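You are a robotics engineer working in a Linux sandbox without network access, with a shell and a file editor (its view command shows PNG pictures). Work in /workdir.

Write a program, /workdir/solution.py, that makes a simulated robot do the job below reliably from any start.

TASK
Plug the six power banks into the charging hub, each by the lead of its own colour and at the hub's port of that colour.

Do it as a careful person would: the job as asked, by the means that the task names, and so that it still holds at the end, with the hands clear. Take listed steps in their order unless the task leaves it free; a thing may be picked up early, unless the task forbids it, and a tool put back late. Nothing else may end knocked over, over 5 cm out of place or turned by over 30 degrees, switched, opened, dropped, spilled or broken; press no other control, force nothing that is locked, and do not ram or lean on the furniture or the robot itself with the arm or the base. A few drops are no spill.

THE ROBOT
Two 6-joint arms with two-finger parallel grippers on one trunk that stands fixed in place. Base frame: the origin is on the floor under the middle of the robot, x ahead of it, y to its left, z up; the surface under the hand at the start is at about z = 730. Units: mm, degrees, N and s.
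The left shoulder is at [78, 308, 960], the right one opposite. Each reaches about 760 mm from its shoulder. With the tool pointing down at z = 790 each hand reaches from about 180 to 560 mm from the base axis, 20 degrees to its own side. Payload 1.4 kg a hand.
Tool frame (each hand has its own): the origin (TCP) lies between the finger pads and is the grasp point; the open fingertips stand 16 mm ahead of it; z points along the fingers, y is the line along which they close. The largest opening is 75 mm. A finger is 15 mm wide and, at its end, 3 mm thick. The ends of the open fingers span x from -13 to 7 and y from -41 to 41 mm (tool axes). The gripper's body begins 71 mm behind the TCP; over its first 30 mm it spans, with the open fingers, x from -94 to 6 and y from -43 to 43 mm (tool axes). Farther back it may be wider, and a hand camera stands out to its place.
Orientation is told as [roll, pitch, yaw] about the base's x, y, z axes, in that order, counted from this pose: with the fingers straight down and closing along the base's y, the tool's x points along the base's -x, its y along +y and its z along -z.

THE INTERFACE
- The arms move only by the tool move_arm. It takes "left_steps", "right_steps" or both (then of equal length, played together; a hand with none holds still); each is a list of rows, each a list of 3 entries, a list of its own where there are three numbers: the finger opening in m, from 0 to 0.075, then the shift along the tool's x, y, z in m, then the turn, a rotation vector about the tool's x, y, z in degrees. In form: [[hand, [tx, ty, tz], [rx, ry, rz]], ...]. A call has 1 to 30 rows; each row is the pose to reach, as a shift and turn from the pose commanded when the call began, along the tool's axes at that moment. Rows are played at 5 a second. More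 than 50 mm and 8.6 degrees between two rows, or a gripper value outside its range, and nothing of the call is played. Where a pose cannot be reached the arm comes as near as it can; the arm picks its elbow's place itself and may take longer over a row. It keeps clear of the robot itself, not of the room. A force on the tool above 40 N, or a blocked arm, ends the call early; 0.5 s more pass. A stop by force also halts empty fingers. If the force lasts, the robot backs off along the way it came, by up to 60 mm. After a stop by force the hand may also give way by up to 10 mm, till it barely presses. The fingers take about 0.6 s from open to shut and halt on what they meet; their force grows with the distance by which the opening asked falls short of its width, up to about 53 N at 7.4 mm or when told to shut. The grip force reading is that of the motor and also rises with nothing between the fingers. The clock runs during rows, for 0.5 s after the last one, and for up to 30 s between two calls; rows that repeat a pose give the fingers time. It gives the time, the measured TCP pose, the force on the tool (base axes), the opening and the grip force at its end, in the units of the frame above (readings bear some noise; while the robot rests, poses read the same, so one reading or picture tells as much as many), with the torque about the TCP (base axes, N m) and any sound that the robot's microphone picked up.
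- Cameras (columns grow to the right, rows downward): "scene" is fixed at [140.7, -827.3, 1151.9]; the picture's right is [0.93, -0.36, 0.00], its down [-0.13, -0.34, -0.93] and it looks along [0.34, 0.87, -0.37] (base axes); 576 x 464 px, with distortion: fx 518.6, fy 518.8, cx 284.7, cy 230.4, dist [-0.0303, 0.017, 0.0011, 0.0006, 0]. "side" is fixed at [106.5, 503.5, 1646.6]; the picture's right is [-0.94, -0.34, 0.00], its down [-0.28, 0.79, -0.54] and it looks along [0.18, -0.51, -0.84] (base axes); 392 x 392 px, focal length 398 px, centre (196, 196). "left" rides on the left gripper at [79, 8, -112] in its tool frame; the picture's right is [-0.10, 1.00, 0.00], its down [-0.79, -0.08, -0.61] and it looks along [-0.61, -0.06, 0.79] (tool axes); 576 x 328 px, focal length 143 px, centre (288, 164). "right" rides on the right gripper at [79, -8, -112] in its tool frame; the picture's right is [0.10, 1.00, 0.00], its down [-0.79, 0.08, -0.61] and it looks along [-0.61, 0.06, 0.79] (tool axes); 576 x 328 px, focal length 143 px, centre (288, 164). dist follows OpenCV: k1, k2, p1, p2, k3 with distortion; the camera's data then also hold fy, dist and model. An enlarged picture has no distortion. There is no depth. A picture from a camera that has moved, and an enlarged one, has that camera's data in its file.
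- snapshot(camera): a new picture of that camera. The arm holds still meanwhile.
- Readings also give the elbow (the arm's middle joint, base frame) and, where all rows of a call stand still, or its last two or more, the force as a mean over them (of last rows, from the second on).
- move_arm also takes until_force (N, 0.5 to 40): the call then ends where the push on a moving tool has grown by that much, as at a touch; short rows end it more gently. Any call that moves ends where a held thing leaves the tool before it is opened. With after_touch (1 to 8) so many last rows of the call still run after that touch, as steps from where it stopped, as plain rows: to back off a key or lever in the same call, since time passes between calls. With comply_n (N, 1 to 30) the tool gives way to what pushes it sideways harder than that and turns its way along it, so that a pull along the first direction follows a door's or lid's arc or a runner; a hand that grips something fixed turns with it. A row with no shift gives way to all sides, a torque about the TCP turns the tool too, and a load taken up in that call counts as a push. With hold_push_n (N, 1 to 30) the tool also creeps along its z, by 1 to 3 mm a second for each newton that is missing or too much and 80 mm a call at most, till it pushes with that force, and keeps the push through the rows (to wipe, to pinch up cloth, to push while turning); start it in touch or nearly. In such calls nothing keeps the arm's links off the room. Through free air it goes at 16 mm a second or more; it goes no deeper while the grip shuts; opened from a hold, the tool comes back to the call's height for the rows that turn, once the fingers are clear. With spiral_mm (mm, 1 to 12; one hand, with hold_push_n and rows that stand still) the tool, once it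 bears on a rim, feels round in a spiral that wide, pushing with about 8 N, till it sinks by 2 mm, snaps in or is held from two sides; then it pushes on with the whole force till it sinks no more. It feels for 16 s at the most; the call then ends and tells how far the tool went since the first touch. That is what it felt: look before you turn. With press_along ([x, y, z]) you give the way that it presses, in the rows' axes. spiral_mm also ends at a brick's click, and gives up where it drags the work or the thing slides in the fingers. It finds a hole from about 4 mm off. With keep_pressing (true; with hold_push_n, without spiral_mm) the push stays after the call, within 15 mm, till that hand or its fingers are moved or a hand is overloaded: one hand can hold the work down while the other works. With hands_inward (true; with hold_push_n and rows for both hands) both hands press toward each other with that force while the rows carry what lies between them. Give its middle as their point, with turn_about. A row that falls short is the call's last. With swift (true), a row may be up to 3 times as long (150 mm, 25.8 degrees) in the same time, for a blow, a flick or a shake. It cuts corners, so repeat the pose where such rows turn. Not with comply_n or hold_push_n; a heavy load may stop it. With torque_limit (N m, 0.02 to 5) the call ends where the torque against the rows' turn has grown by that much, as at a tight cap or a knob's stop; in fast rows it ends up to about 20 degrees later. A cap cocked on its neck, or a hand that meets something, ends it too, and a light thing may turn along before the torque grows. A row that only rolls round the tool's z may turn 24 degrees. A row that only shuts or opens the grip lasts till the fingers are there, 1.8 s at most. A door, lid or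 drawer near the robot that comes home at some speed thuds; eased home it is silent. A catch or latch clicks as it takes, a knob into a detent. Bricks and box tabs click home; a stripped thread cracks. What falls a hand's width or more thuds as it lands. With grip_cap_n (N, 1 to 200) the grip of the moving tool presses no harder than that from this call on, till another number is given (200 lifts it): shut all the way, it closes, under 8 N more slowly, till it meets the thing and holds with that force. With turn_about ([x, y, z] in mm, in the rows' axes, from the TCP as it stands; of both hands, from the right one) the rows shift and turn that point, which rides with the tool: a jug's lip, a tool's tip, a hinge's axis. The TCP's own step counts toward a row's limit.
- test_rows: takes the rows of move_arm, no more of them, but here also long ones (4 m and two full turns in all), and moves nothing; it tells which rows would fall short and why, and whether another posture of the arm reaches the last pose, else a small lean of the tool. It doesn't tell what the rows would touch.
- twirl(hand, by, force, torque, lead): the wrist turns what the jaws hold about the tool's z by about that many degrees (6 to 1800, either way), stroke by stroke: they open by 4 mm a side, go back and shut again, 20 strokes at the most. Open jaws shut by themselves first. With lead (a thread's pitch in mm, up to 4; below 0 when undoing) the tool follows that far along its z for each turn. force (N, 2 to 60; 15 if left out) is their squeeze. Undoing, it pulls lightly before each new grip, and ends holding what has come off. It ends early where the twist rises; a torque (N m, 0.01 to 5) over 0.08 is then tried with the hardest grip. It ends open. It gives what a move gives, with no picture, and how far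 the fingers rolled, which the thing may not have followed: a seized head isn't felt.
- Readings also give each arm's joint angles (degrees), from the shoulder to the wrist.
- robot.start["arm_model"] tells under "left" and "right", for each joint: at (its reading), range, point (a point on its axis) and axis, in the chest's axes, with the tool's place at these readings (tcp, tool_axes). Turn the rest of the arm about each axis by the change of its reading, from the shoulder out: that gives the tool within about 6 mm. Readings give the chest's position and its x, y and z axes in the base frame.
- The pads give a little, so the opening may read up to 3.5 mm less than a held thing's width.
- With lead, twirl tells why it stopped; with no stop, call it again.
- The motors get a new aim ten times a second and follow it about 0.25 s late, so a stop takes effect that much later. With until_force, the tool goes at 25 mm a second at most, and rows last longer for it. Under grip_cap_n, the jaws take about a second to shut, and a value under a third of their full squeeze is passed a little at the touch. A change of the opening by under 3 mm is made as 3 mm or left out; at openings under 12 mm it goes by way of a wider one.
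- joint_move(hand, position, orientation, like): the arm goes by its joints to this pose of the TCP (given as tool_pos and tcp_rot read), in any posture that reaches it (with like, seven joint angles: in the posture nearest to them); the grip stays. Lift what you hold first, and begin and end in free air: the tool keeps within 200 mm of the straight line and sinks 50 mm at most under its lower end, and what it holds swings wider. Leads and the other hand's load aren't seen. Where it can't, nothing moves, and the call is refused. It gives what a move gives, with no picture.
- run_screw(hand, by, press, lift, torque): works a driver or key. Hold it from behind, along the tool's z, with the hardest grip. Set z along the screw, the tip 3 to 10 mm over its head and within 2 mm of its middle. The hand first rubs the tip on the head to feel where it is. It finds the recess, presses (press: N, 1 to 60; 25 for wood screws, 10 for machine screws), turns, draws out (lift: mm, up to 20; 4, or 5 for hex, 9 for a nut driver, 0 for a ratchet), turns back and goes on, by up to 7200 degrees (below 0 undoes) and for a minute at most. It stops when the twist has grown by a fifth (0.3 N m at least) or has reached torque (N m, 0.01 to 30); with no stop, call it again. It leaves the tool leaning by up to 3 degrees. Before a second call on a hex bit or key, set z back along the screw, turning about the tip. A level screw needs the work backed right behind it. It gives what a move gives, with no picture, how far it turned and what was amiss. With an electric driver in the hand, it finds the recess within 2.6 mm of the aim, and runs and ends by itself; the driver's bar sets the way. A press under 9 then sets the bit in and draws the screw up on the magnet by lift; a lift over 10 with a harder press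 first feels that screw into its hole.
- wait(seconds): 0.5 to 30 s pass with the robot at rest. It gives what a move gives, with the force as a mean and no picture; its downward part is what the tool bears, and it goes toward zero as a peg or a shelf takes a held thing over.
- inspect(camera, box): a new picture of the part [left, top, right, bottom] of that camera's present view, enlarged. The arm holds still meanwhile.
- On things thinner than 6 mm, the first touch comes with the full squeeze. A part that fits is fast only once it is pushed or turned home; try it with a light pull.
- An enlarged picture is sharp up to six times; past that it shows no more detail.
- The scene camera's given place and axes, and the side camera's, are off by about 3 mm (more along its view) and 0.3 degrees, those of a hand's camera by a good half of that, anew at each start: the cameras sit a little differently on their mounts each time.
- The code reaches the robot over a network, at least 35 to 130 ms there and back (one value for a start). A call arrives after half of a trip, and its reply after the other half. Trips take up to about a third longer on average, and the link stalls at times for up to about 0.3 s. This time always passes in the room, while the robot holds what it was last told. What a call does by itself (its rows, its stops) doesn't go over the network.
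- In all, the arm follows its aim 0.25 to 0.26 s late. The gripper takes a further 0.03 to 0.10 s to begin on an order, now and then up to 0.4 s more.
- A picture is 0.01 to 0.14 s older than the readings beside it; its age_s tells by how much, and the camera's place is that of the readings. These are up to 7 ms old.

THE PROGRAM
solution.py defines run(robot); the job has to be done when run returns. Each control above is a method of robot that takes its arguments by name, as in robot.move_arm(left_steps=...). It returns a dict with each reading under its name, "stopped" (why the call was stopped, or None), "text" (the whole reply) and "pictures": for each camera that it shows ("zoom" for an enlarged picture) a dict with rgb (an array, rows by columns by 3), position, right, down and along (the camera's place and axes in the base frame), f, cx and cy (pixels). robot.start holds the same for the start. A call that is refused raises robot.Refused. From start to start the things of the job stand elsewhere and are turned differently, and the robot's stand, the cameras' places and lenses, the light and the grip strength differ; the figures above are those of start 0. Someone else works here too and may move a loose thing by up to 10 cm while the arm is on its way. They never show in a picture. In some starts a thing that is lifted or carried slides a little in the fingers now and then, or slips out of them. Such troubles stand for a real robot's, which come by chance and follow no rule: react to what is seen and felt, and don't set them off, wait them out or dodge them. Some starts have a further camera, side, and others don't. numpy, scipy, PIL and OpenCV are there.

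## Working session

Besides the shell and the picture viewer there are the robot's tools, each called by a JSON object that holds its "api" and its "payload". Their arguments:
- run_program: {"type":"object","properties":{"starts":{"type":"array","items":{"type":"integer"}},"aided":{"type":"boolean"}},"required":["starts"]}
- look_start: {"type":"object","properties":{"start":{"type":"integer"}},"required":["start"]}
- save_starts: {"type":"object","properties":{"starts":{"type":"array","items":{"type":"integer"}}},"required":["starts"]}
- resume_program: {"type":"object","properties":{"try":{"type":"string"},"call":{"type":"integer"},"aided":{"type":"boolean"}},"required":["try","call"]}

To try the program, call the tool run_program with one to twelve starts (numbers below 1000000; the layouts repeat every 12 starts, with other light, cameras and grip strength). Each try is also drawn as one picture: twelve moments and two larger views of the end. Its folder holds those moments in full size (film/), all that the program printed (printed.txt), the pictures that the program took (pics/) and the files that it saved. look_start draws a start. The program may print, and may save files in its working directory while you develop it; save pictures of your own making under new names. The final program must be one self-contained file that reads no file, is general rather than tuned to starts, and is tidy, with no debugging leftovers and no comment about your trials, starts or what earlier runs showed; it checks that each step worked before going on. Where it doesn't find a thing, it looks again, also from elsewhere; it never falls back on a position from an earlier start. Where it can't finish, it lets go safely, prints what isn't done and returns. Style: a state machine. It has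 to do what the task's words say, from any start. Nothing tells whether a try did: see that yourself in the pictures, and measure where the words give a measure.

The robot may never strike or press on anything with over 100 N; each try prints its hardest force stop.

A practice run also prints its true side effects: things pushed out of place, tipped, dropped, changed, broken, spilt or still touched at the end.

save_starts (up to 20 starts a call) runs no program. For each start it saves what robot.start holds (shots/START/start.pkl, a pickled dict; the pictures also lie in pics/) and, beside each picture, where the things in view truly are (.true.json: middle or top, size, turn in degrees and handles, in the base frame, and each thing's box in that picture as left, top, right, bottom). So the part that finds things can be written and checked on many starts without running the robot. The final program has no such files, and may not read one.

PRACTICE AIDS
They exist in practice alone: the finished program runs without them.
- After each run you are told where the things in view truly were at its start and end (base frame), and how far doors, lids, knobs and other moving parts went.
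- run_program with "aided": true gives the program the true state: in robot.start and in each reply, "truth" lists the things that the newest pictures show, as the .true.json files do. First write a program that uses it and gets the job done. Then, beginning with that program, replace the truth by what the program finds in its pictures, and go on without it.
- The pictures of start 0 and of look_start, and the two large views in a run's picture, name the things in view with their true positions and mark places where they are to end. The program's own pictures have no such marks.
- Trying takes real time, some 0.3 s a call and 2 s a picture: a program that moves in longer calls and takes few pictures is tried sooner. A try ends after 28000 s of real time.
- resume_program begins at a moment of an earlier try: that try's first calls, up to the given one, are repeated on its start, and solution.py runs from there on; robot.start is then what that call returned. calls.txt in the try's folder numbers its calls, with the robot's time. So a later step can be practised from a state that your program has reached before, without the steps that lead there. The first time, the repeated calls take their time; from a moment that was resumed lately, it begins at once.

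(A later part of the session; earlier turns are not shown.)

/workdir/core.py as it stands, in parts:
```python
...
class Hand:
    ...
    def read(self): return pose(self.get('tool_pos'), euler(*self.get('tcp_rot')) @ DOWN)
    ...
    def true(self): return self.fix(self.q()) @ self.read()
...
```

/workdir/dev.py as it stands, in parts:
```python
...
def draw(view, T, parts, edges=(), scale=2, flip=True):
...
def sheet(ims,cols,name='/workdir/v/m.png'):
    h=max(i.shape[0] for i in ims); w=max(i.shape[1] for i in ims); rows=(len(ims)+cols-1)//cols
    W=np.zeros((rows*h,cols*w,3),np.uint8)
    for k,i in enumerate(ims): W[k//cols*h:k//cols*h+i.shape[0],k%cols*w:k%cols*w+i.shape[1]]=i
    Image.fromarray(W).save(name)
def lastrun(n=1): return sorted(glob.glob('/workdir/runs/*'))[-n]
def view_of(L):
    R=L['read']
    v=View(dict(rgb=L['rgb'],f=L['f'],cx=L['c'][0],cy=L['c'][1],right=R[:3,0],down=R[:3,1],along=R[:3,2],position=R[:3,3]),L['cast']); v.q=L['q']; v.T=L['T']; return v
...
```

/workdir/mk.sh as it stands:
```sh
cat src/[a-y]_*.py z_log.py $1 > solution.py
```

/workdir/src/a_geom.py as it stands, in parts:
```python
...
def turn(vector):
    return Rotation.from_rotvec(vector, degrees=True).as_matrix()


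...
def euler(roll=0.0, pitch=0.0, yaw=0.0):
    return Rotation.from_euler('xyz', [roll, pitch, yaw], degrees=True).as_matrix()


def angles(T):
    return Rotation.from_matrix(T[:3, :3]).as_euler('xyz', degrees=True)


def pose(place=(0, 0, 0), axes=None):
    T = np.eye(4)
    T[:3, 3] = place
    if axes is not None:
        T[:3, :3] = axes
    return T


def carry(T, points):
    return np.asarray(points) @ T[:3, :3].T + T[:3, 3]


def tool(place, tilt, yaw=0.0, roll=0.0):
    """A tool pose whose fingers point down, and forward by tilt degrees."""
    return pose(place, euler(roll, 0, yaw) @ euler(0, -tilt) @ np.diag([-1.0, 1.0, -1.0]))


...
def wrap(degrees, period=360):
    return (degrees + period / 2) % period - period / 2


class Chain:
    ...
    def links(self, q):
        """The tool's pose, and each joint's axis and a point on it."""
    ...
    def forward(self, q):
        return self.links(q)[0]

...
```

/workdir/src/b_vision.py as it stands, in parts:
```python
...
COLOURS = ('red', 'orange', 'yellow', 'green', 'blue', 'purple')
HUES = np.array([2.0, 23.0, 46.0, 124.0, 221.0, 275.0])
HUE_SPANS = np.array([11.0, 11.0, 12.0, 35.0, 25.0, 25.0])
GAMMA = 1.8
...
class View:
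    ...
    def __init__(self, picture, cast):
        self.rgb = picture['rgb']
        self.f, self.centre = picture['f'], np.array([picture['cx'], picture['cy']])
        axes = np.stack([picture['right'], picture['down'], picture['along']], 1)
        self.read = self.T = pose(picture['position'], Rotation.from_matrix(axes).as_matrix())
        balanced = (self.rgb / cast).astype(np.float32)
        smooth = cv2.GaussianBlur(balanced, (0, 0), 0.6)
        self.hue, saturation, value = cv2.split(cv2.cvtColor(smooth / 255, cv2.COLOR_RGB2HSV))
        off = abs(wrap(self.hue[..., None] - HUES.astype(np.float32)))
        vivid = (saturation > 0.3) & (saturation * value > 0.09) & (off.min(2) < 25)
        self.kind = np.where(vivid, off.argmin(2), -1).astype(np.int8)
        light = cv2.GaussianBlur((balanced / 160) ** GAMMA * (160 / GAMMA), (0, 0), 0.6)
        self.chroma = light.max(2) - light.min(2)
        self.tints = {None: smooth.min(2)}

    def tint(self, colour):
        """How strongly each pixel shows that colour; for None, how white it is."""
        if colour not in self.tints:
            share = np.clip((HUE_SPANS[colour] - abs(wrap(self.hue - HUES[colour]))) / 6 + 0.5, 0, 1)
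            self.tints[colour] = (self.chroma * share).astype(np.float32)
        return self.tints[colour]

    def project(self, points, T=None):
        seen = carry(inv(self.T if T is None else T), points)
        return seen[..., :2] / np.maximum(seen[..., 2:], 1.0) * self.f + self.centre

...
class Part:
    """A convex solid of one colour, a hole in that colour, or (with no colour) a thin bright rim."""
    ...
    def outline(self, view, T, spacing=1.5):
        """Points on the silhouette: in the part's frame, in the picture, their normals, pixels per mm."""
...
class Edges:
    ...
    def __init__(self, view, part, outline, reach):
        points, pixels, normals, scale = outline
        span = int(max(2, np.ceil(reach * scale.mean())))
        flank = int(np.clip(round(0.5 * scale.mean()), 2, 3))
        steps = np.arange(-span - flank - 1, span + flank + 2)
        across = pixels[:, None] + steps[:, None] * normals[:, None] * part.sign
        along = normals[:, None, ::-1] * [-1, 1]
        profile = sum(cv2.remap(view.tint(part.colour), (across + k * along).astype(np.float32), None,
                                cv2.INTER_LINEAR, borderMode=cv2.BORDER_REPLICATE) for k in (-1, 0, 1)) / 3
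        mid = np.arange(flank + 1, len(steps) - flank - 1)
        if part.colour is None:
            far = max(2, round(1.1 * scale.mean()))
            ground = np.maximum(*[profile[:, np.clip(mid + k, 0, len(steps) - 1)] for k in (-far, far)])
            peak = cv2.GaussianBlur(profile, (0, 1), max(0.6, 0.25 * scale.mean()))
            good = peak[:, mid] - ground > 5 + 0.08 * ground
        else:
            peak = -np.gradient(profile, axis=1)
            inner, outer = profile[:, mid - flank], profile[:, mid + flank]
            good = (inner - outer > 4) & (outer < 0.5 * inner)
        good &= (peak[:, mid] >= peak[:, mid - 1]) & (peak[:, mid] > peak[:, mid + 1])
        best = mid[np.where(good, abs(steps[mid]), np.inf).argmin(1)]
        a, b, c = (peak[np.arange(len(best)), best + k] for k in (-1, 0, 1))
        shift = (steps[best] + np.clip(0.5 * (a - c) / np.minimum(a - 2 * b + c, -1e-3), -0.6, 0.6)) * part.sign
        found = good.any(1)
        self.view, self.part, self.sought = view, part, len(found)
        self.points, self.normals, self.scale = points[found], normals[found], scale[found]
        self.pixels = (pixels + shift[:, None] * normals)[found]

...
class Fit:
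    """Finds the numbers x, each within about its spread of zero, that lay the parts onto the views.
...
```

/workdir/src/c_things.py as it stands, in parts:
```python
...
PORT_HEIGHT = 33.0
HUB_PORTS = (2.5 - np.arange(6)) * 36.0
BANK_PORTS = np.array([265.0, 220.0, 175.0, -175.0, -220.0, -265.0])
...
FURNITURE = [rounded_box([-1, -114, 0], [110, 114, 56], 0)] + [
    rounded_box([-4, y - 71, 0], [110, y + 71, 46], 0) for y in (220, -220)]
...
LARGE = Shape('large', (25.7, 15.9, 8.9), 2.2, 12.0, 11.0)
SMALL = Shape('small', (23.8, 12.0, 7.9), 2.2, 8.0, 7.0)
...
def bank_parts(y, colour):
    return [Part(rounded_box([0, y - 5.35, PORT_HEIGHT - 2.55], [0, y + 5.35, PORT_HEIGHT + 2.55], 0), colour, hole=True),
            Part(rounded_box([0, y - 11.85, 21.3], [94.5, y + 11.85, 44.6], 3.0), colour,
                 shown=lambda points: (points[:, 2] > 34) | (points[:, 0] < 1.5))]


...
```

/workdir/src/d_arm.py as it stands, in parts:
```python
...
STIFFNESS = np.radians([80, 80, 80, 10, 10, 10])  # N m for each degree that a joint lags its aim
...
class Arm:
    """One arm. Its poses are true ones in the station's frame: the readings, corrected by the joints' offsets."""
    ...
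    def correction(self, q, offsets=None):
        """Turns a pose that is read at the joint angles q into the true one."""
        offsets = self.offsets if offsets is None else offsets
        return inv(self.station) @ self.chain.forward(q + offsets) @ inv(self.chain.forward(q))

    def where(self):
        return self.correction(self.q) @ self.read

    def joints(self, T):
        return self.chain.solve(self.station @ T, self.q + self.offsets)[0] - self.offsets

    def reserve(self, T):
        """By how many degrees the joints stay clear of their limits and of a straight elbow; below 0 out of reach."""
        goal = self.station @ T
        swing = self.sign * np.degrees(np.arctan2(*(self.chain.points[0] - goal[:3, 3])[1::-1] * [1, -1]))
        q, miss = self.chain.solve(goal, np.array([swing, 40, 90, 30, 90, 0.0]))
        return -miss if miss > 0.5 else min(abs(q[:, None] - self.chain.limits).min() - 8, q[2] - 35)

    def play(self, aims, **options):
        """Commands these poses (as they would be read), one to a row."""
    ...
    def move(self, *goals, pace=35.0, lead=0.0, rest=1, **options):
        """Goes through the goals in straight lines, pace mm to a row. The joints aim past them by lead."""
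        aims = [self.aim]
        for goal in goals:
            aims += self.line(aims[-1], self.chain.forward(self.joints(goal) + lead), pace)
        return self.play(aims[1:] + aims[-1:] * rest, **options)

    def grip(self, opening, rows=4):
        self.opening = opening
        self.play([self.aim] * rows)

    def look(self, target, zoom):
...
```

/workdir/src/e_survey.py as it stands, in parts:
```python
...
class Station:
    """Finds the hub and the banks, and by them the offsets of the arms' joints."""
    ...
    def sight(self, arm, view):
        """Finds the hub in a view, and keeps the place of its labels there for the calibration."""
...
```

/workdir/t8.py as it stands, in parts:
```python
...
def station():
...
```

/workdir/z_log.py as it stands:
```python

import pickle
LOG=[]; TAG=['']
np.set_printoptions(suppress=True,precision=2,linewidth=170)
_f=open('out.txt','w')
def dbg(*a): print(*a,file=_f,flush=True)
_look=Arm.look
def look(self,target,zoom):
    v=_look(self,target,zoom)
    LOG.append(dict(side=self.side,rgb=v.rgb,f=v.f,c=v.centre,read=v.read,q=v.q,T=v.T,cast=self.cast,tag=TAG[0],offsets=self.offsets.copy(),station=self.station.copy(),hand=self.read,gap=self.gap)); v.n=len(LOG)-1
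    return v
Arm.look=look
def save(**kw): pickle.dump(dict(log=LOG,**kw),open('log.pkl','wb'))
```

View /workdir/v/m.png

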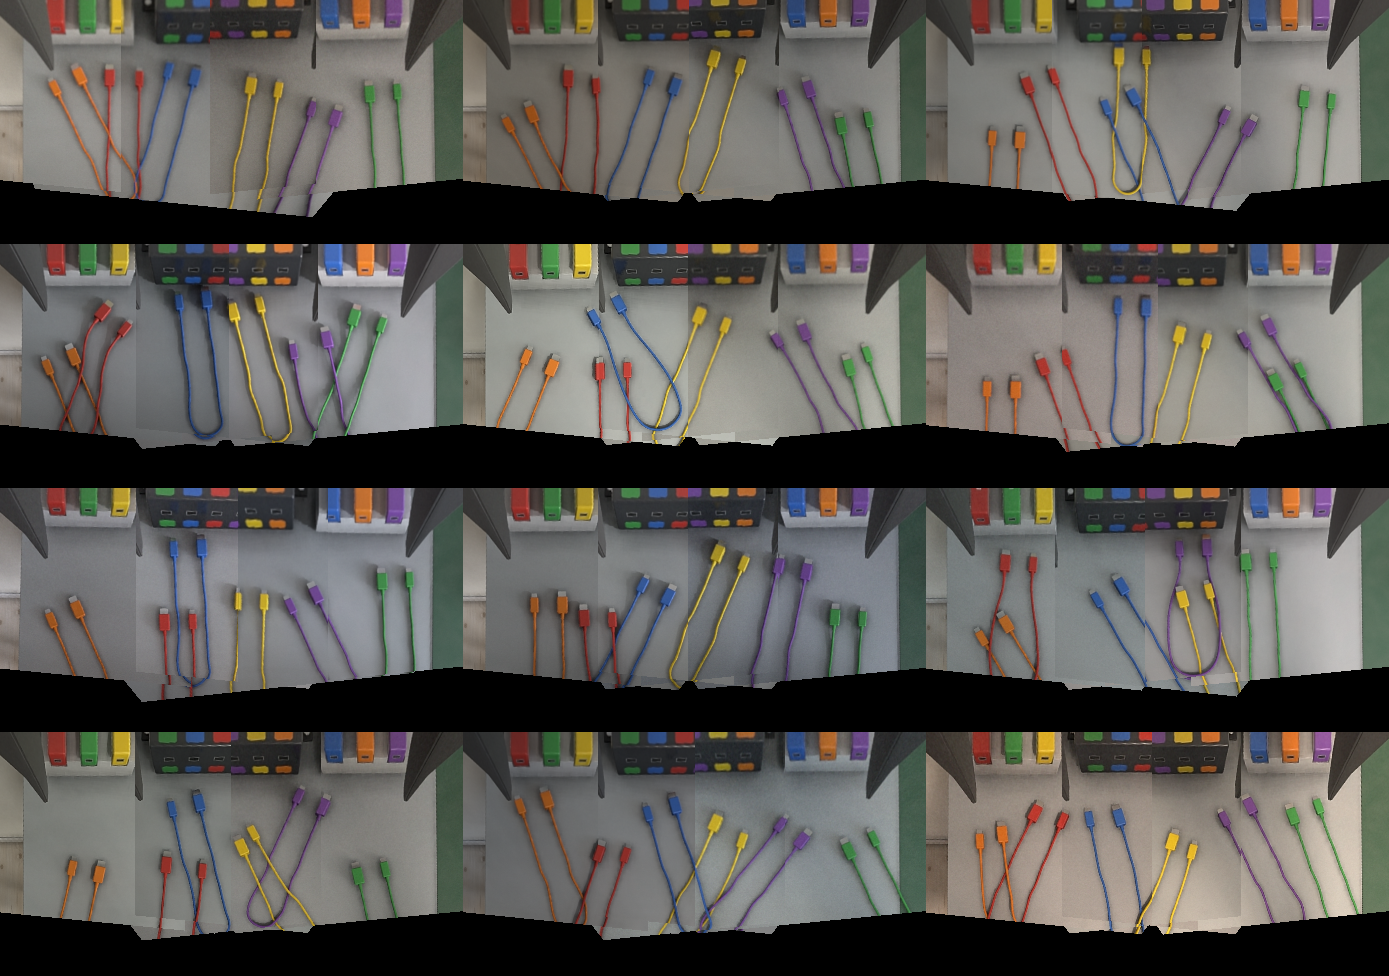

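```bash
cd /workdir && cat > src/f_plugs.py <<'EOF'


# ---------------------------------------------------------------- plugs on the table

class Plan:
    """A view redrawn as seen from straight above, one mm to a cell: the colour of what lies on the table."""
    LOW, HIGH = np.array([-360, -480]), np.array([0, 420])
    BARE, UNSEEN = -1, -2

    def __init__(self, view, solids):
        kind = view.kind.copy()
        for solid in solids:
            if carry(inv(view.T), solid)[:, 2].min() > 5:
                corners = np.clip(view.project(solid), -2e4, 2e4).astype(np.int32)
                cv2.fillConvexPoly(kind, cv2.convexHull(corners), self.UNSEEN)
        x, y = np.mgrid[self.LOW[0]:self.HIGH[0], self.LOW[1]:self.HIGH[1]]
        pixels = view.project(np.stack([x, y, np.full_like(x, 4)], -1)).astype(np.float32)
        self.view = view
        self.kind = cv2.remap(kind, pixels, None, cv2.INTER_NEAREST, borderValue=self.UNSEEN)

    def at(self, points):
        cells = np.clip(np.round(points[..., :2] - self.LOW).astype(int), 0, self.HIGH - self.LOW - 1)
        return self.kind[cells[..., 0], cells[..., 1]]

    def lumps(self, colour):
        """Places where that colour is wider than a cable, but narrower than a cloth."""
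        mask = (self.kind == colour).astype(np.float32)
        density = cv2.GaussianBlur(mask, (0, 0), 3.5) * (cv2.blur(mask, (61, 61)) < 0.42)
        for _ in range(12):
            cell = np.unravel_index(density.argmax(), density.shape)
            if density[cell] < 0.68:
                return
            cv2.circle(density, (int(cell[1]), int(cell[0])), 15, 0, -1)
            yield self.LOW + cell

    def best_lay(self, colour, shape, middle):
        """The pose near middle at which a plug of that shape explains the colours best, and its score."""
        length, width = shape.half[:2]
        along = np.linspace(-length + 2, length - 2, 7)
        body = [(u, v) for u in along for v in np.linspace(-width + 1.2, width - 1.2, 4)]
        beside = [(u, v) for u in along for v in (-width - 3.5, width + 3.5)]
        beside += [(-length - u, v) for u in (5, 8) for v in (-6, 6)]
        ahead = [(length + u, v) for u in (5, 7, 9) for v in (-3, 0, 3)]
        cable = [(-length - u, 0) for u in (3, 5, 7, 9, 11, 13)]
        groups = ((body, 1.0), (beside, -0.7), (ahead, -0.4), (cable, 0.4))
        points = np.concatenate([group for group, _ in groups])
        weights = np.concatenate([np.full(len(group), weight / len(group)) for group, weight in groups])
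        yaws = np.arange(-180, 180, 7.5)
        turned = points @ turn(np.outer(yaws, [0, 0, 1]))[:, :2, :2].transpose(0, 2, 1)
        places = middle + np.mgrid[-9:10:1.5, -9:10:1.5].reshape(2, -1).T
        kinds = self.at(places[:, None, None] + turned)
        scores = np.where(kinds == colour, 1.0, np.where(kinds == self.BARE, 0.0, 0.4)) @ weights
        place, yaw = np.unravel_index(scores.argmax(), scores.shape)
        return pose([*places[place], shape.half[2]], euler(yaw=yaws[yaw])), scores.max()

    def plugs(self, colour):
        """The plugs of that colour, surest first."""
        found = []
        for middle in self.lumps(colour):
            for shape in (LARGE, SMALL):
                T, score = self.best_lay(colour, shape, middle)
                if score > 0.8:
                    plug = Plug(colour, shape, T)
                    plug.trust = plug.measure([self.view], [3, 3, 1, 4, 2, 8], (3, 2, 1.2, 0.8)) + score / 2
                    found.append(plug)
        kept = []
        for plug in sorted(found, key=lambda plug: -plug.trust):
            if plug.trust > 0.9 and all(norm(plug.T[:3, 3] - other.T[:3, 3]) > 14 for other in kept):
                kept.append(plug)
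        return kept


class Plug:
    def __init__(self, colour, shape, T):
        self.colour, self.shape, self.T, self.trust = colour, shape, T, 0.0

    def measure(self, views, spread, reaches):
        """Fits the plug's pose to its outline. Gives the share of the outline that was found."""
        start = self.T

        def place(x, _=None):
            return start @ pose(x[:3], turn(x[3:]))

        fit = Fit(views, [Part(self.shape.body, self.colour)], place, spread, reaches)
        self.T = place(fit.x)
        return fit.share
EOF
cat > e1.py <<'EOF'
from dev import *
def truth(n):
    t=json.load(open(glob.glob(f'shots/{n}/pics/*scene.true.json')[0]))
    t=t if isinstance(t,list) else [v for v in t.values() if isinstance(v,list)][0]
    return t
if __name__=='__main__':
  ims=[]
  for n in range(12):
    D=pickle.load(open(f'runs/014_start{n}/log.pkl','rb')); t0=time.time(); F=[]
    for L in D['log']:
        if L['tag']!='table': continue
        v=view_of(L); P=Plan(v,FURNITURE)
        for c in range(6): F+=[(p,v) for p in P.plugs(c)]
    G=[]
    for p,v in sorted(F,key=lambda a:-a[0].trust):
        for g in G:
            if g[0].colour==p.colour and norm(g[0].T[:3,3]-p.T[:3,3])<16: g.append(p); break
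        else: G.append([p])
    print(n,round(time.time()-t0,1),len(G),' '.join('%s%s%.2f%s'%(COLOURS[g[0].colour][0],g[0].shape.name[0].upper(),g[0].trust,''.join('.' if p.shape is g[0].shape and abs(wrap(angles(p.T)[2]-angles(g[0].T)[2]))<10 else '[%.2f]'%p.trust for p in g[1:])) for g in sorted(G,key=lambda g:-g[0].T[1,3])))
EOF
python3 e1.py
```

```text
0 4.0 13 oS1.49. oL1.55.. rL1.46. rS1.52.. bS1.44..[1.11] bL1.48... yL1.52..[1.31] yS1.53... pS1.48.. pL1.50.. gS1.52[1.50][1.47] gS1.36.. yS1.00
1 3.5 12 oS1.50. oL1.56. rL1.52.. rS1.58.. bS1.48... bL1.49.[1.27]. yL1.50.[1.08]. yS1.53... pS1.52.. pL1.49.. gL1.64[1.42] gS1.28.
2 2.7 13 oS1.56. oL1.66. rL1.50.[1.25] rS1.22.. bS1.32... yS1.39[1.36][1.22] bS1.40[1.35][1.25][1.23] yS1.51... pS1.49.. pS1.48[1.31][1.23] gS1.55[1.46][1.33] gS1.23. yS1.13
3 3.7 13 oS1.59. oL1.48. rL1.47.. rS1.53.. bS1.49... bS1.26[1.20][1.03] yL1.56..[1.22] yS1.58... pS1.53.. pL1.60.[1.23] gL1.51.[1.27] gS1.54.. yS1.25
4 3.3 13 oS1.57. oL1.61.[1.28] bS1.42.[1.08] rL1.56.. bS1.25.[1.21] rS1.52.. yL1.48... yS1.51... pS1.49.. pL1.52.. gS1.44[1.21] gS1.27. yS1.12
5 2.7 13 oS1.63. oL1.64. rL1.57.. rS1.46.. bS1.50... bS1.52[1.30]. yL1.51... yS1.56.[1.32]. pS1.52.. pL1.47.[1.25] gL1.65. gS1.57. yS1.06
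6 2.5 13 oS1.63. oL1.43 oL1.61. rL1.64.. bS1.51... rS1.53.. bS1.43.[0.91] yL1.60... yS1.60.[1.23]. pS1.58.. pL1.58.. gS1.52[1.39][1.03] gS1.27.
7 2.7 14 oS1.54. oL1.59.. rL1.54.. rS1.53.. bS1.53... bL1.49... yL1.48..[1.21] yS1.56... pS1.46.. pL1.52[1.26]. gS1.45[1.37] gS1.24. yS1.10 yS1.26
8 3.1 13 oS1.60. rL1.55.. oL1.62. rS1.55.. bS1.44... bS1.37.[1.22][1.19] pS1.46.. yL1.50... pS1.52[1.42][1.28]. yS1.48.. gL1.46.. gS1.54.. yS1.15
9 2.7 12 oS1.56. oL1.60.. rL1.59.. bS1.45... bS1.47..[1.14] rS1.49... yL1.59... yS1.49... pS1.39.. pL1.51.[0.94] gL1.64. gS1.61.
10 3.0 13 oS1.55.. oL1.52.. rL1.64.[1.23] rS1.59.. bS1.39... bL1.31.[1.19] yL1.51... yS1.52... pS1.48.. pL1.49.. gS1.46[1.27] gS1.28. yS1.16
11 2.9 14 oS1.56. oL1.59.. rL1.55.. rS1.51.. bS1.28..[1.02] bS1.44..[1.17] yL1.63... yS1.52.[1.40]. pS1.51.. pL1.49.[1.26] gS1.46.[1.25] gS1.31.[1.02] yS1.14 yS1.17
```

```bash
cd /workdir && cat > e2.py <<'EOF'
from dev import *
ims=[]
for n,c in ((0,3),(2,2),(2,4),(4,3),(5,4),(7,2)):
    D=pickle.load(open(f'runs/014_start{n}/log.pkl','rb')); k=0
    for L in D['log']:
        if L['tag']!='table': continue
        v=view_of(L); P=Plan(v,FURNITURE)
        for p in P.plugs(c):
            if k>=6: break
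            fit=Fit([v],[Part(p.shape.body,c)],lambda x,_:p.T@pose(x),[.01]*3,(0.8,))
            im=draw(v,p.T,[Part(p.shape.body,c)],fit.edges,4,False); u=(v.project(p.T[:3,3])*4).astype(int)
            im=np.pad(im,((110,110),(110,110),(0,0)))[u[1]:u[1]+220,u[0]:u[0]+220][::-1,::-1].copy()
            cv2.putText(im,'%d %s %.2f %s'%(n,p.shape.name,p.trust,p.T[:3,3].round()),(2,12),0,.4,(255,255,255)); ims.append(im); k+=1
    ims+=[np.zeros((220,220,3),np.uint8)]*(6-k)
sheet(ims,6)
EOF
python3 e2.py
```

```text
Traceback (most recent call last):
  File "/workdir/e2.py", line 13, in <module>
    cv2.putText(im,'%d %s %.2f %s'%(n,p.shape.name,p.trust,p.T[:3,3].round()),(2,12),0,.4,(255,255,255)); ims.append(im); k+=1
    ~~~~~~~~~~~^^^^^^^^^^^^^^^^^^^^^^^^^^^^^^^^^^^^^^^^^^^^^^^^^^^^^^^^^^^^^^^^^^^^^^^^^^^^^^^^^^^^^^^^^
cv2.error: OpenCV(4.12.0) :-1: error: (-5:Bad argument) in function 'putText'
> Overload resolution failed:
>  - Layout of the output array img is incompatible with cv::Mat
>  - Expected Ptr<cv::UMat> for argument 'img'
```

View /workdir/v/m.png

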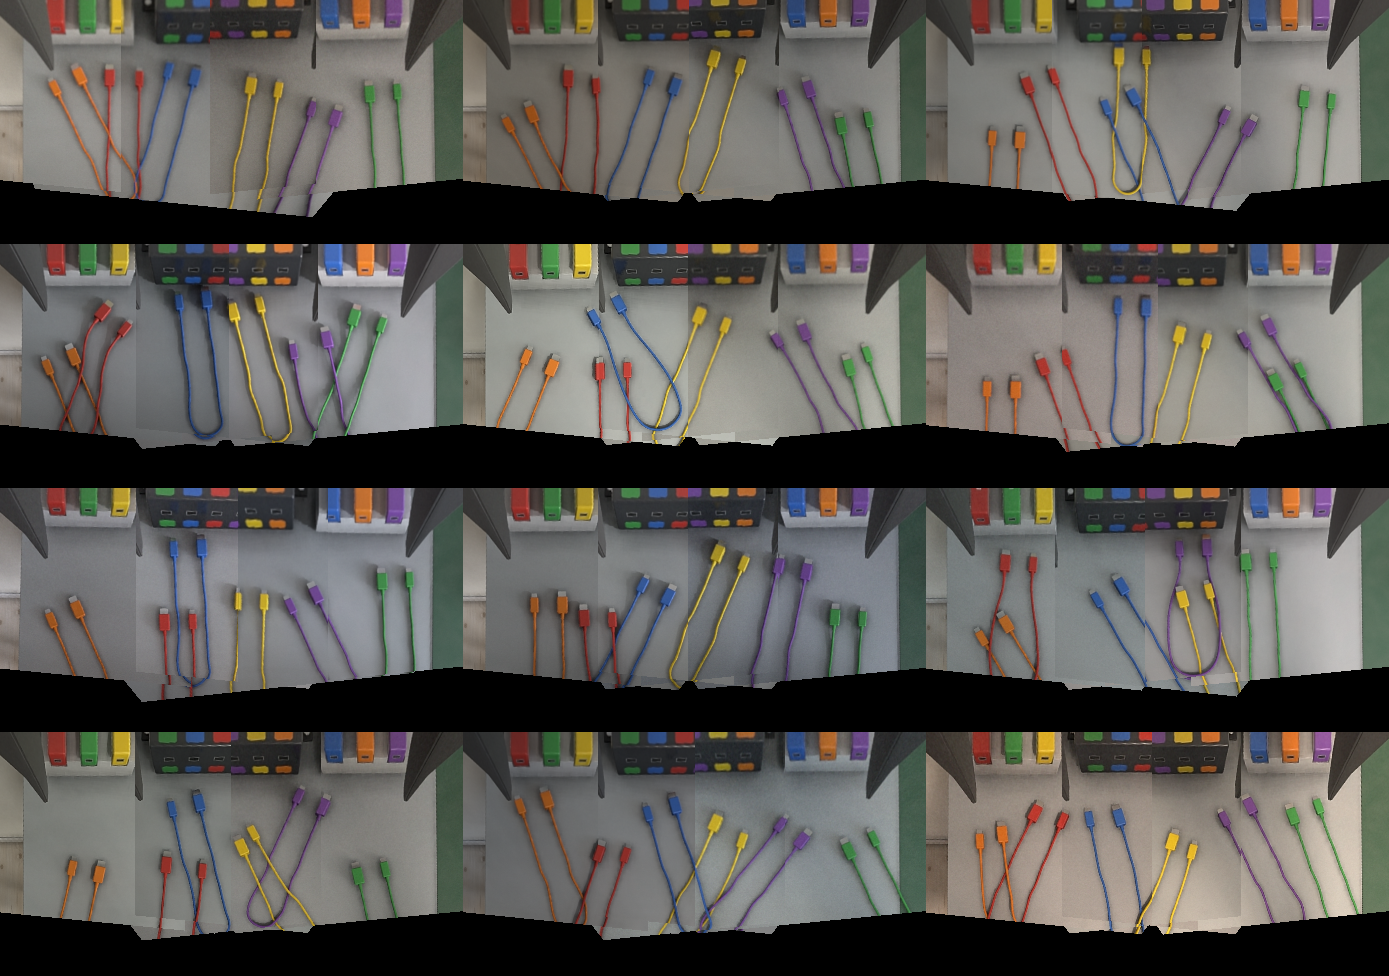

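```bash
cd /workdir && python3 - <<'EOF'
s=open('e2.py').read()
s=s.replace("u=(v.project(p.T[:3,3])*4).astype(int)","u=np.maximum(v.project(p.T[:3,3])*4,0).astype(int)").replace("((110,110),(110,110),(0,0)))[u[1]:u[1]+220,u[0]:u[0]+220]","((90,300),(110,300),(0,0)))[u[1]:u[1]+180,u[0]:u[0]+220]").replace("np.zeros((220,220,3)","np.zeros((180,220,3)")
open('e2.py','w').write(s)
EOF
python3 e2.py && echo ok
```

```text
ok
```

View /workdir/v/m.png

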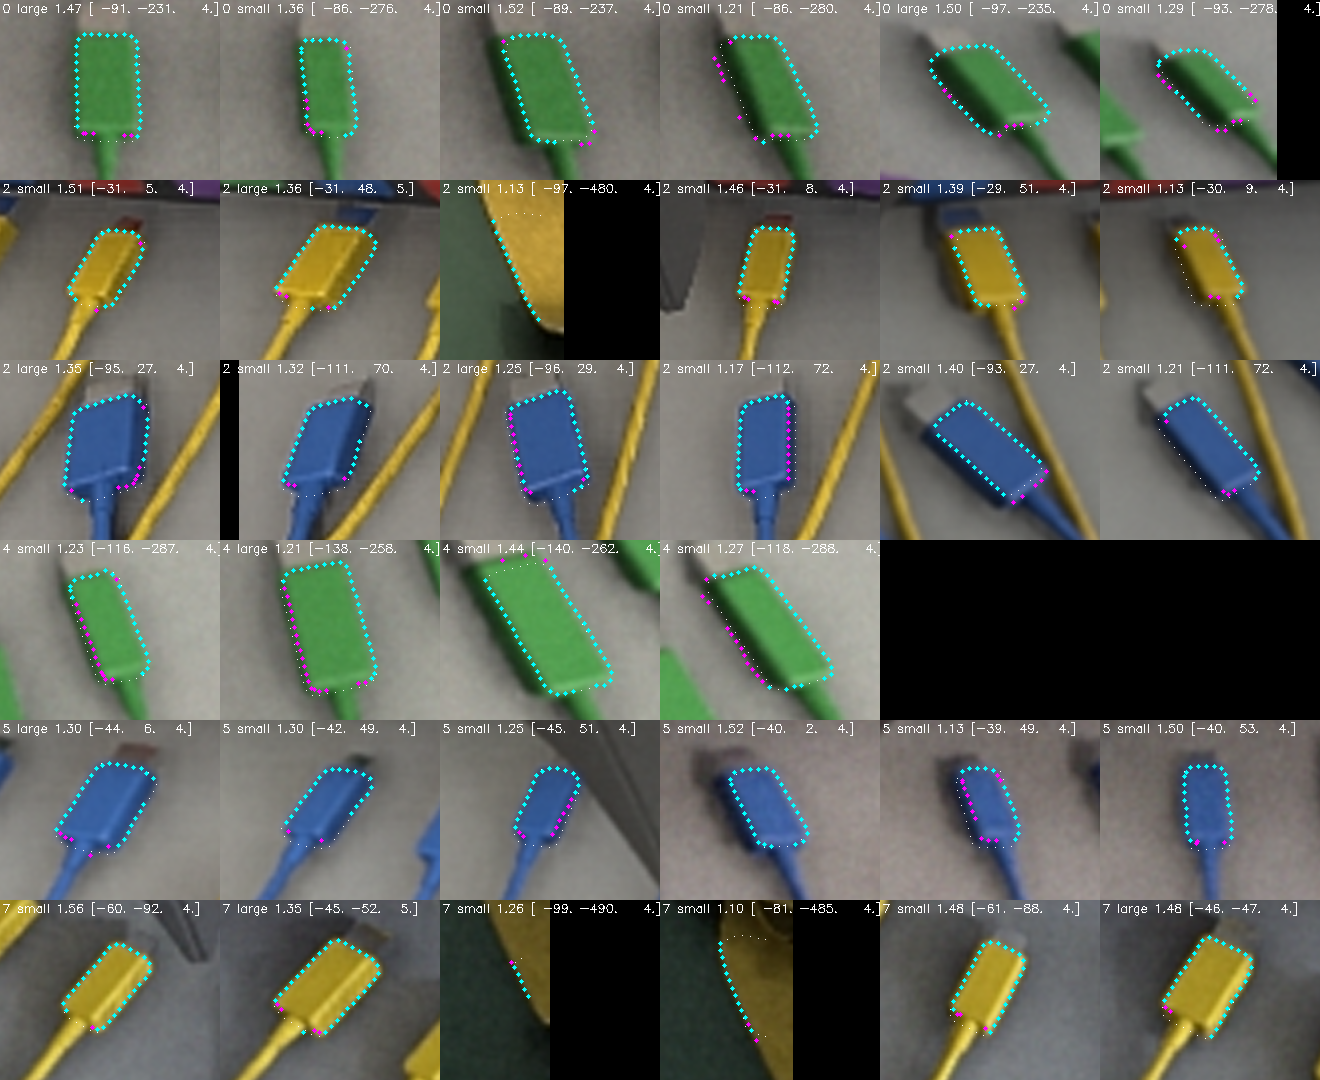

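```bash
cd /workdir && python3 - <<'EOF'
s=open('src/b_vision.py').read()
a=s.index("        self.hue, saturation, value"); b=s.index("    def project(")
s=s[:a]+'''        self.hue, saturation, value = cv2.split(cv2.cvtColor(smooth / 255, cv2.COLOR_RGB2HSV))
        self.purity = saturation * value / (value + 0.06)
        off = abs(wrap(self.hue[..., None] - HUES.astype(np.float32)))
        vivid = (self.purity > 0.28) & (saturation * value > 0.06) & (off.min(2) < 25)
        self.kind = np.where(vivid, off.argmin(2), -1).astype(np.int8)
        self.light = cv2.GaussianBlur((balanced / 160) ** GAMMA * (160 / GAMMA), (0, 0), 0.6)
        self.tinted = {None: np.dstack([self.light, smooth.min(2)])}

    def layers(self, colour):
        """The light of each pixel, and how purely it shows that colour; for None, how white it is."""
        if colour not in self.tinted:
            share = np.clip((HUE_SPANS[colour] - abs(wrap(self.hue - HUES[colour]))) / 6 + 0.5, 0, 1)
            self.tinted[colour] = np.dstack([self.light, self.purity * share]).astype(np.float32)
        return self.tinted[colour]

'''+s[b:]
a=s.index("        profile = sum("); b=s.index("        good &= (peak")
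s=s[:a]+'''        layers = sum(cv2.remap(view.layers(part.colour), (across + k * along).astype(np.float32), None,
                               cv2.INTER_LINEAR, borderMode=cv2.BORDER_REPLICATE) for k in (-1, 0, 1)) / 3
        profile, mid = layers[..., 3], np.arange(flank + 1, len(steps) - flank - 1)
        if part.colour is None:
            far = max(2, round(1.1 * scale.mean()))
            ground = np.maximum(*[profile[:, np.clip(mid + k, 0, len(steps) - 1)] for k in (-far, far)])
            peak = cv2.GaussianBlur(profile, (0, 1), max(0.6, 0.25 * scale.mean()))
            good = peak[:, mid] - ground > 5 + 0.08 * ground
        else:
            peak = norm(np.gradient(layers[..., :3], axis=1), axis=2)
            inner, outer = profile[:, mid - flank], profile[:, mid + flank]
            good = (inner > 0.25) & (inner - outer > 0.15) & (outer < 0.6 * inner)
'''+s[b:]
open('src/b_vision.py','w').write(s)
s=open('src/f_plugs.py').read()
s=s.replace("cv2.blur(mask, (61, 61)) < 0.42)","cv2.blur(mask, (61, 61)) < 0.42 * seen)").replace("        density = ","        seen = cv2.blur((self.kind != self.UNSEEN).astype(np.float32), (61, 61))\n        density = ")
open('src/f_plugs.py','w').write(s)
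EOF
python3 e1.py
```

```text
0 4.0 13 oS1.49. oL1.57.. rL1.46. rS1.55.. bS1.44... bL1.41... yL1.49... yS1.49... pS1.28.. pL1.56.[1.16] gL1.55.. gS1.52.. yS1.12
1 3.9 12 oS1.50. oL1.50. rL1.62.. rS1.58.. bS1.54... bL1.55... yL1.50... yS1.51... pS1.44.. pL1.54.. gL1.47. gS1.47.
2 3.1 13 oS1.52. oL1.52. rL1.65.. rS1.60.. bS1.48... yL1.31.. bL1.50... yS1.49... pS1.52.. pL1.44.. gL1.49.. gS1.34. yS1.16
3 4.2 13 oS1.60. oL1.43. rL1.42.. rS1.51.. bS1.42... bL1.37. yL1.57... yS1.53... pS1.39.. pL1.47.. gL1.51.. gS1.51.. yL1.22
4 3.9 12 oS1.54. oL1.50.[1.25] bS1.57.. rL1.60.. bL1.61.. rS1.60.. yL1.49... yS1.51... pS1.54.. pL1.60.. gL1.34. gS1.27.
5 3.6 13 oS1.61. oL1.62. rL1.61.. rS1.59.. bS1.56... bL1.54.. yL1.48... yS1.55..[1.06] pS1.42.. pL1.57.. gL1.53. gS1.25. yS1.01
6 3.8 13 oS1.58. oL1.57. rL1.60.. bS1.57... rS1.35.. bL1.53.. yL1.49... yS1.58... pS1.50.. pL1.54.. gL1.52.. gS1.58. yS1.14
7 3.7 13 oS1.54. oL1.54.. rL1.50.. rS1.53.. bS1.53... bL1.44... yL1.48... yS1.56... pS1.28.. pL1.52.. gL1.26. gS1.28. yS1.10
8 2.8 13 oS1.53. rL1.62.. oL1.57. rS1.61.. bS1.56... bL1.57... pS1.50... yL1.47... pL1.60..[1.01] yS1.45..[0.91] gL1.60.. gS1.57.. yS1.14
9 3.4 12 oS1.56. oL1.54.. rL1.59.. bS1.63... bL1.62... rS1.58... yL1.56... yS1.49... pS1.55.. pL1.56. gL1.59. gS1.26.
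10 3.3 13 oS1.54.. oL1.51.. rL1.61.. rS1.59.. bS1.52... bL1.57.. yL1.44... yS1.49... pS1.48.. pL1.44.. gL1.56. gS1.41. yS1.00
11 4.8 14 oS1.26. oL1.57.. rL1.60.. rS1.62.. bS1.61... bL1.62... yL1.54..[1.17] yS1.52.[1.21]. pS1.61.. pL1.60.. gL1.59.. gS1.59.. yS1.17 yS1.03
```

```bash
cd /workdir && python3 - <<'EOF'
s=open('src/d_arm.py').read()
s=s.replace('''    def grip(self''','''    def lead_for(self, force, point):
        """How far the joints must aim past their place for the point to push with that force."""
        _, axes, points = self.chain.links(self.q + self.offsets)
        return np.cross(axes, carry(self.station, point) - points) @ (self.station[:3, :3] @ force) / 1000 / STIFFNESS

    def register(self, view, parts, reaches=(5, 3, 1.5, 0.7)):
        """Refines the joints' offsets for this posture by the parts of the station that the view shows."""
        fit = Fit([view], parts, lambda x, _: view.T @ inv(self.correction(view.q, self.offsets + x) @ view.read),
                  np.full(6, 0.5), reaches)
        if fit.matched >= 60:
            self.offsets = self.offsets + fit.x
            view.T = self.correction(view.q) @ view.read
        return fit.matched >= 60

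    def grip(self''')
open('src/d_arm.py','w').write(s)
s=open('z_log.py').read()
s+='''
_take=Arm.take
def take(self,r):
    _take(self,r); self.reply=r
    ex={k:v for k,v in r.items() if not k.startswith(('left_','right_','chest')) and k not in('text','pictures','t','stopped','truth','arm_model')}
    if ex or r['stopped']: dbg('   !',r['t'],r['stopped'],str(ex)[:200])
Arm.take=take
def survey(robot,sides):
    arms=[Arm(robot,s) for s in ('left','right')]; st=Station(arms)
    arms[0].move(tool([330,400,200],10))
    for arm in arms[::-1]:
        sg=arm.sign; TAG[0]='hub'
        if st.hub_colours is None:
            for y in (-20,-140,80):
                arm.move(tool([400,y,170],30))
                if st.sight(arm,arm.look([540,y,20],1.6)): break
        if arm.side in sides:
            for p,tilt,yaw in (([-70,sg*60,120],35,0),([-90,sg*200,130],25,-sg*20),([-90,sg*20,90],40,sg*15)):
                T=tool(p,tilt,yaw)
                while arm.reserve(T)<0: T=pose([-10,sg*10,0])@T
                arm.move(T); st.sight(arm,arm.look([0,0,25],2))
        if sides!=[arm.side] and (arm.side=='right' or 'left' in sides): arm.move(inv(arm.station)@tool([330,sg*400,930],10))
    st.bank_colours=[0,3,2,4,1,5]
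    for y,c in zip(BANK_PORTS,st.bank_colours): st.parts+=bank_parts(y,c)
    return arms,st
'''
open('z_log.py','w').write(s)
EOF
cat > x2.py <<'EOF'
CORNER=np.array([7.0,0,16])
def pick(arm,st,colour,shape,y):
    TAG[0]='table'; arm.offsets=arm.usual_offsets; arm.opening=75
    arm.move(tool([-120,y,170],-3)); v=arm.look([-130,y,0],2); arm.register(v,st.parts)
    plug=[p for p in Plan(v,FURNITURE).plugs(colour) if p.shape is shape][0]
    def grasp(h):
        yaw=angles(plug.T)[2]; c=carry(plug.T,[5-shape.half[0],0,0]); c[2]=h
        return tool(c,30,yaw)@pose(-CORNER)
    arm.opening=2*shape.half[1]+14
    arm.move(grasp(50)); TAG[0]='hover'
    v=arm.look([0,plug.T[1,3],20],2); ok=arm.register(v,st.parts)
    v=arm.look(plug.T[:3,3],5); old=plug.T; sh=plug.measure([v],[3,3,1,3,2,4],(5,3,1.5,1,.6)); dbg('hover',ok,sh,old[:3,3],plug.T[:3,3],angles(plug.T))
    lead=np.zeros(6)
    for k in range(3):
        if k: arm.move(grasp(30),lead=lead,rest=0)
        arm.move(grasp(10),lead=lead,pace=8); e=arm.where()[:3,3]-grasp(10)[:3,3]; dbg('  err',e)
        lead=lead+0.8*(arm.joints(grasp(10))-arm.q)
        if norm(e[:2])<2: break
    arm.move(grasp(-3),lead=lead,pace=4); dbg('  down',carry(arm.where(),CORNER)-carry(grasp(0),CORNER),arm.force)
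    arm.grip(0); dbg('  gap',arm.gap,carry(arm.where(),CORNER)-carry(grasp(0),CORNER))
    held=inv(arm.where())@plug.T
    arm.move(grasp(45),pace=15); TAG[0]='held'
    return plug,inhand(arm,plug,held,[2,2,2,3,3,3],(4,3,2,1,.6,.4))
def inhand(arm,plug,held,spread,reaches,v=None):
    plug.T=arm.where()@held; old=plug.T
    v=v or arm.look(plug.T[:3,3],6); sh=plug.measure([v],spread,reaches)
    D=inv(old)@plug.T; dbg('  inhand %.2f'%sh,D[:3,3],angles(D)); LOG[v.n].update(plug=plug.T,shape=plug.shape.name,colour=plug.colour,T=v.T)
    return inv(arm.where())@plug.T
def run(robot):
  try:
    arms,st=survey(robot,['right']); arm=arms[1]
    plug,held=pick(arm,st,2,LARGE,-60); y=HUB_PORTS[4]; shape=LARGE
    at=lambda x:pose(np.array([x,y,PORT_HEIGHT])-shape.tip)@inv(held)
    tip=lambda:carry(arm.where()@held,shape.tip)-[0,y,PORT_HEIGHT]
    arm.move(at(-25),pace=20); TAG[0]='port'
    arm.register(arm.look([0,y,30],2.2),st.parts); held=inhand(arm,plug,held,[1,1,1,2,2,2],(1.5,1,.6,.4))
    lead=np.zeros(6)
    def see():
        a=tip(); v=arm.look([0,y,28],3); ok=arm.register(v,st.parts,(2,1,.6)); LOG[v.n].update(T=v.T,plug=arm.where()@held)
        dbg('tip',a,tip(),angles(arm.where()@held),'F',arm.force,ok,v.n)
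    for k in range(2):
        arm.move(at(-16),lead=lead,rest=0); arm.move(at(-4),lead=lead,pace=2); see()
        lead=lead+0.8*(arm.joints(at(-4))-arm.q)
    for k in range(12):
        arm.move(at(-12),lead=lead,rest=0,pace=6)
        push=arm.lead_for([3,0,0],[0,y,33])
        aims=[arm.chain.forward(arm.joints(at(x))+lead+push*np.clip(x/4,0,1)) for x in (-10,-8,-6,-4,-2,0,2,4,4,4)]
        arm.play(aims); see()
        if tip()[0]>3: break
        e=tip(); e[0]=0
        lead=lead+0.6*(arm.joints(pose(-e)@arm.where())-arm.q)
    TAG[0]='push'
    for F in (4,6,8,10,12,14):
        x=tip()[0]
        arm.move(at(x+1),lead=lead+arm.lead_for([F,0,0],[0,y,33]),pace=3,rest=3); dbg('F',F); see()
        if arm.stopped: break
    arm.move(at(min(tip()[0],11)),lead=lead,pace=4,rest=2); see()
    arm.grip(30); arm.move(pose([-10,0,60])@arm.where()); arm.look([-10,y,33],6)
  finally: save()
EOF
sh mk.sh x2.py
```

```text
(no output)
```

{"api": "run_program", "payload": {"starts": [0]}}

```text
start 0: the program ran to its end; ended at 58 s after 48 calls; force stops 0; side effects: none; picture: runs/015_start0/film.png
truly, at the start (base frame, mm): orange lead middle [355.0, 100.0, 732.0]; orange large plug middle [474.0, 134.0, 734.0], turned -64.0 degrees; orange small plug middle [455.0, 173.0, 734.0], turned -64.0 degrees; red lead middle [349.0, 65.0, 732.0]; red large plug middle [472.0, 85.0, 734.0], turned -91.0 degrees; red small plug middle [471.0, 41.0, 734.0], turned -91.0 degrees; blue lead middle [361.0, 6.0, 732.0]; blue large plug middle [473.0, -48.0, 734.0], turned -105.0 degrees; blue small plug middle [484.0, -5.0, 734.0], turned -105.0 degrees; yellow lead middle [329.0, -140.0, 732.0]; yellow large plug middle [453.0, -140.0, 734.0],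 turned -100.0 degrees; yellow small plug middle [445.0, -183.0, 734.0], turned -100.0 degrees; purple lead middle [292.0, -216.0, 732.0]; purple large plug middle [400.0, -277.0, 734.0], turned -109.0 degrees; purple small plug middle [414.0, -236.0, 734.0], turned -109.0 degrees; green lead middle [317.0, -361.0, 732.0]
truly, at the end (base frame, mm): orange lead middle [355.0, 100.0, 732.0]; orange large plug middle [474.0, 134.0, 734.0], turned -64.0 degrees; orange small plug middle [455.0, 173.0, 734.0], turned -64.0 degrees; red lead middle [349.0, 65.0, 732.0]; red large plug middle [472.0, 85.0, 734.0], turned -91.0 degrees; red small plug middle [471.0, 41.0, 734.0], turned -91.0 degrees; blue lead middle [361.0, 6.0, 732.0]; blue large plug middle [473.0, -48.0, 734.0], turned -105.0 degrees; blue small plug middle [484.0, -5.0, 734.0], turned -105.0 degrees; yellow lead middle [358.0, -131.0, 732.0]; yellow large plug middle [492.0, -156.0, 734.0], turned -108.0 degrees; yellow small plug middle [449.0, -186.0, 734.0], turned -88.0 degrees; purple lead middle [292.0, -216.0, 732.0]; purple large plug middle [400.0, -277.0, 734.0], turned -109.0 degrees; purple small plug middle [414.0, -236.0, 734.0], turned -109.0 degrees; green lead middle [317.0, -361.0, 732.0]
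```

```bash
cd /workdir && cat $(ls -d runs/* | tail -1)/out.txt
```

```text
   ! 1.4 None {"left joints allow a turn about the tool's z of": [100.0, -140.0]}
   ! 3.7 None {"right joints allow a turn about the tool's z of": [80.0, -160.0]}
   ! 6.0 None {"right joints allow a turn about the tool's z of": [100.0, -140.0]}
   ! 8.2 None {"right joints allow a turn about the tool's z of": [150.0, -90.0]}
   ! 10.6 None {"right joints allow a turn about the tool's z of": [80.0, -160.0]}
   ! 13.3 None {"right joints allow a turn about the tool's z of": [100.0, -140.0]}
   ! 15.7 None {"right joints allow a turn about the tool's z of": [80.0, -150.0]}
hover True 0.9215686274509803 [-78.07 -39.78   4.45] [-78.64 -39.35   5.48] [-0.44 -0.07 -9.85]
   ! 18.4 None {"right joints allow a turn about the tool's z of": [90.0, -150.0]}
  err [ 2.82 -0.92  4.99]
   ! 19.2 None {"right joints allow a turn about the tool's z of": [90.0, -150.0]}
   ! 20.7 None {"right joints allow a turn about the tool's z of": [90.0, -150.0]}
  err [ 1.38 -0.73  0.33]
   ! 22.4 None {"right joints allow a turn about the tool's z of": [90.0, -150.0]}
  down [-0.65 -0.03  0.24] [-1.43 -1.66  5.1 ]
   ! 24.0 None {"right joints allow a turn about the tool's z of": [90.0, -150.0]}
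  gap 14.7 [-0.25  0.81  0.03]
   ! 25.7 None {"right joints allow a turn about the tool's z of": [90.0, -150.0]}
  inhand 0.59 [ 0.16 -0.76 -0.74] [ 1.01 -1.09  0.38]
   ! 27.2 None {"right joints allow a turn about the tool's z of": [100.0, -140.0]}
  inhand 0.73 [ 0.26  0.07 -0.07] [-0.81  0.32  0.38]
   ! 28.6 None {"right joints allow a turn about the tool's z of": [100.0, -140.0]}
   ! 30.7 None {"right joints allow a turn about the tool's z of": [100.0, -140.0]}
tip [-4.72  0.22  2.7 ] [-4.71 -0.63  2.14] [-0.08 -0.27 -0.35] F [-2.61  0.29 -0.9 ] True 10
   ! 31.9 None {"right joints allow a turn about the tool's z of": [100.0, -140.0]}
   ! 34.0 None {"right joints allow a turn about the tool's z of": [100.0, -140.0]}
tip [-3.11  1.29  1.94] [-2.96  1.1   2.06] [ 0.28 -0.37  0.07] F [-2.26 -1.    0.4 ] True 11
   ! 35.4 None {"right joints allow a turn about the tool's z of": [100.0, -140.0]}
   ! 38.0 None {"right joints allow a turn about the tool's z of": [100.0, -130.0]}
tip [5.35 0.27 1.47] [4.04 0.68 0.64] [-0.09 -0.02  0.18] F [-6.44 -1.55  0.42] True 12
   ! 40.4 None {"right joints allow a turn about the tool's z of": [100.0, -130.0]}
F 4
tip [4.92 0.35 0.76] [4.68 0.48 0.45] [-0.02  0.18  0.17] F [-4.61  0.18  1.01] True 13
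   ! 43.4 None {"right joints allow a turn about the tool's z of": [100.0, -130.0]}
F 6
tip [6.02 0.32 0.9 ] [5.12 0.5  0.51] [-0.09  0.22  0.17] F [-6.87 -0.32  0.54] True 14
   ! 46.4 None {"right joints allow a turn about the tool's z of": [100.0, -130.0]}
F 8
tip [5.95 0.16 0.93] [5.55 0.27 0.51] [-0.08  0.22  0.24] F [-7.72 -0.04  0.09] True 15
   ! 49.3 None {"right joints allow a turn about the tool's z of": [100.0, -130.0]}
F 10
tip [7.2  0.35 1.07] [6.68 0.37 0.78] [-0.04  0.13  0.34] F [-11.02  -0.82   0.18] True 16
   ! 52.8 stopped in row 10 (right hand): the arm was blocked; the commanded pose is now the measured one {"right joints allow a turn about the tool's z of": [100.0, -130.0], 'stops so far': 1, 'stopped in row 10 (right hand)': 'the arm was blocked; the commanded pose is now the measured one'}
F 12
tip [ 0.22  1.   -0.94] [2.88 0.2  0.72] [-0.15  1.56  0.33] F [-12.48  -0.26   0.28] True 17
   ! 54.5 None {"right joints allow a turn about the tool's z of": [100.0, -130.0], 'stops so far': 1}
tip [3.97 0.42 0.08] [3.75 0.44 0.69] [-0.11  0.61  0.33] F [-1.72  0.82  5.61] True 18
   ! 56.5 None {"right joints allow a turn about the tool's z of": [100.0, -130.0], 'stops so far': 1}
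   ! 57.7 None {"right joints allow a turn about the tool's z of": [100.0, -140.0], 'stops so far': 1}
```

```bash
cd /workdir && sed -i "s/not k.startswith(('left_','right_','chest'))/not k.startswith(('left_','right_','chest','left j','right j','stop'))/" z_log.py && cat > e3.py <<'EOF'
from dev import *
D=pickle.load(open((sys.argv[1] if '/' in sys.argv[1] else lastrun())+'/log.pkl','rb'))['log']
ims=[]
for i in [int(a) for a in sys.argv[1:] if '/' not in a]:
    L=D[i]; v=view_of(L); im=v.rgb[::-1,::-1].copy()
    if 'plug' in L:
        shape=SMALL if L.get('shape')=='small' else LARGE; c=L.get('colour',2)
        fit=Fit([v],[Part(shape.body,c)],lambda x,_:L['plug']@pose(x),[.001]*3,(1,))
        s=max(1,int(round(1700/v.f))); im=draw(v,L['plug'],[Part(shape.body,c)],fit.edges,s,False); u=np.maximum(v.project(L['plug'][:3,3])*s,0).astype(int)
        im=np.pad(im,((170,400),(225,400),(0,0)))[u[1]:u[1]+380,u[0]:u[0]+450][::-1,::-1].copy()
    else: im=cv2.resize(im,(450,256),interpolation=cv2.INTER_AREA)
    cv2.putText(im,'%d %s'%(i,L['tag']),(2,14),0,.5,(255,255,255)); ims.append(im)
sheet(ims,3)
EOF
python3 e3.py 7 9 12 16 17 18 && echo ok
```

```text
ok
```

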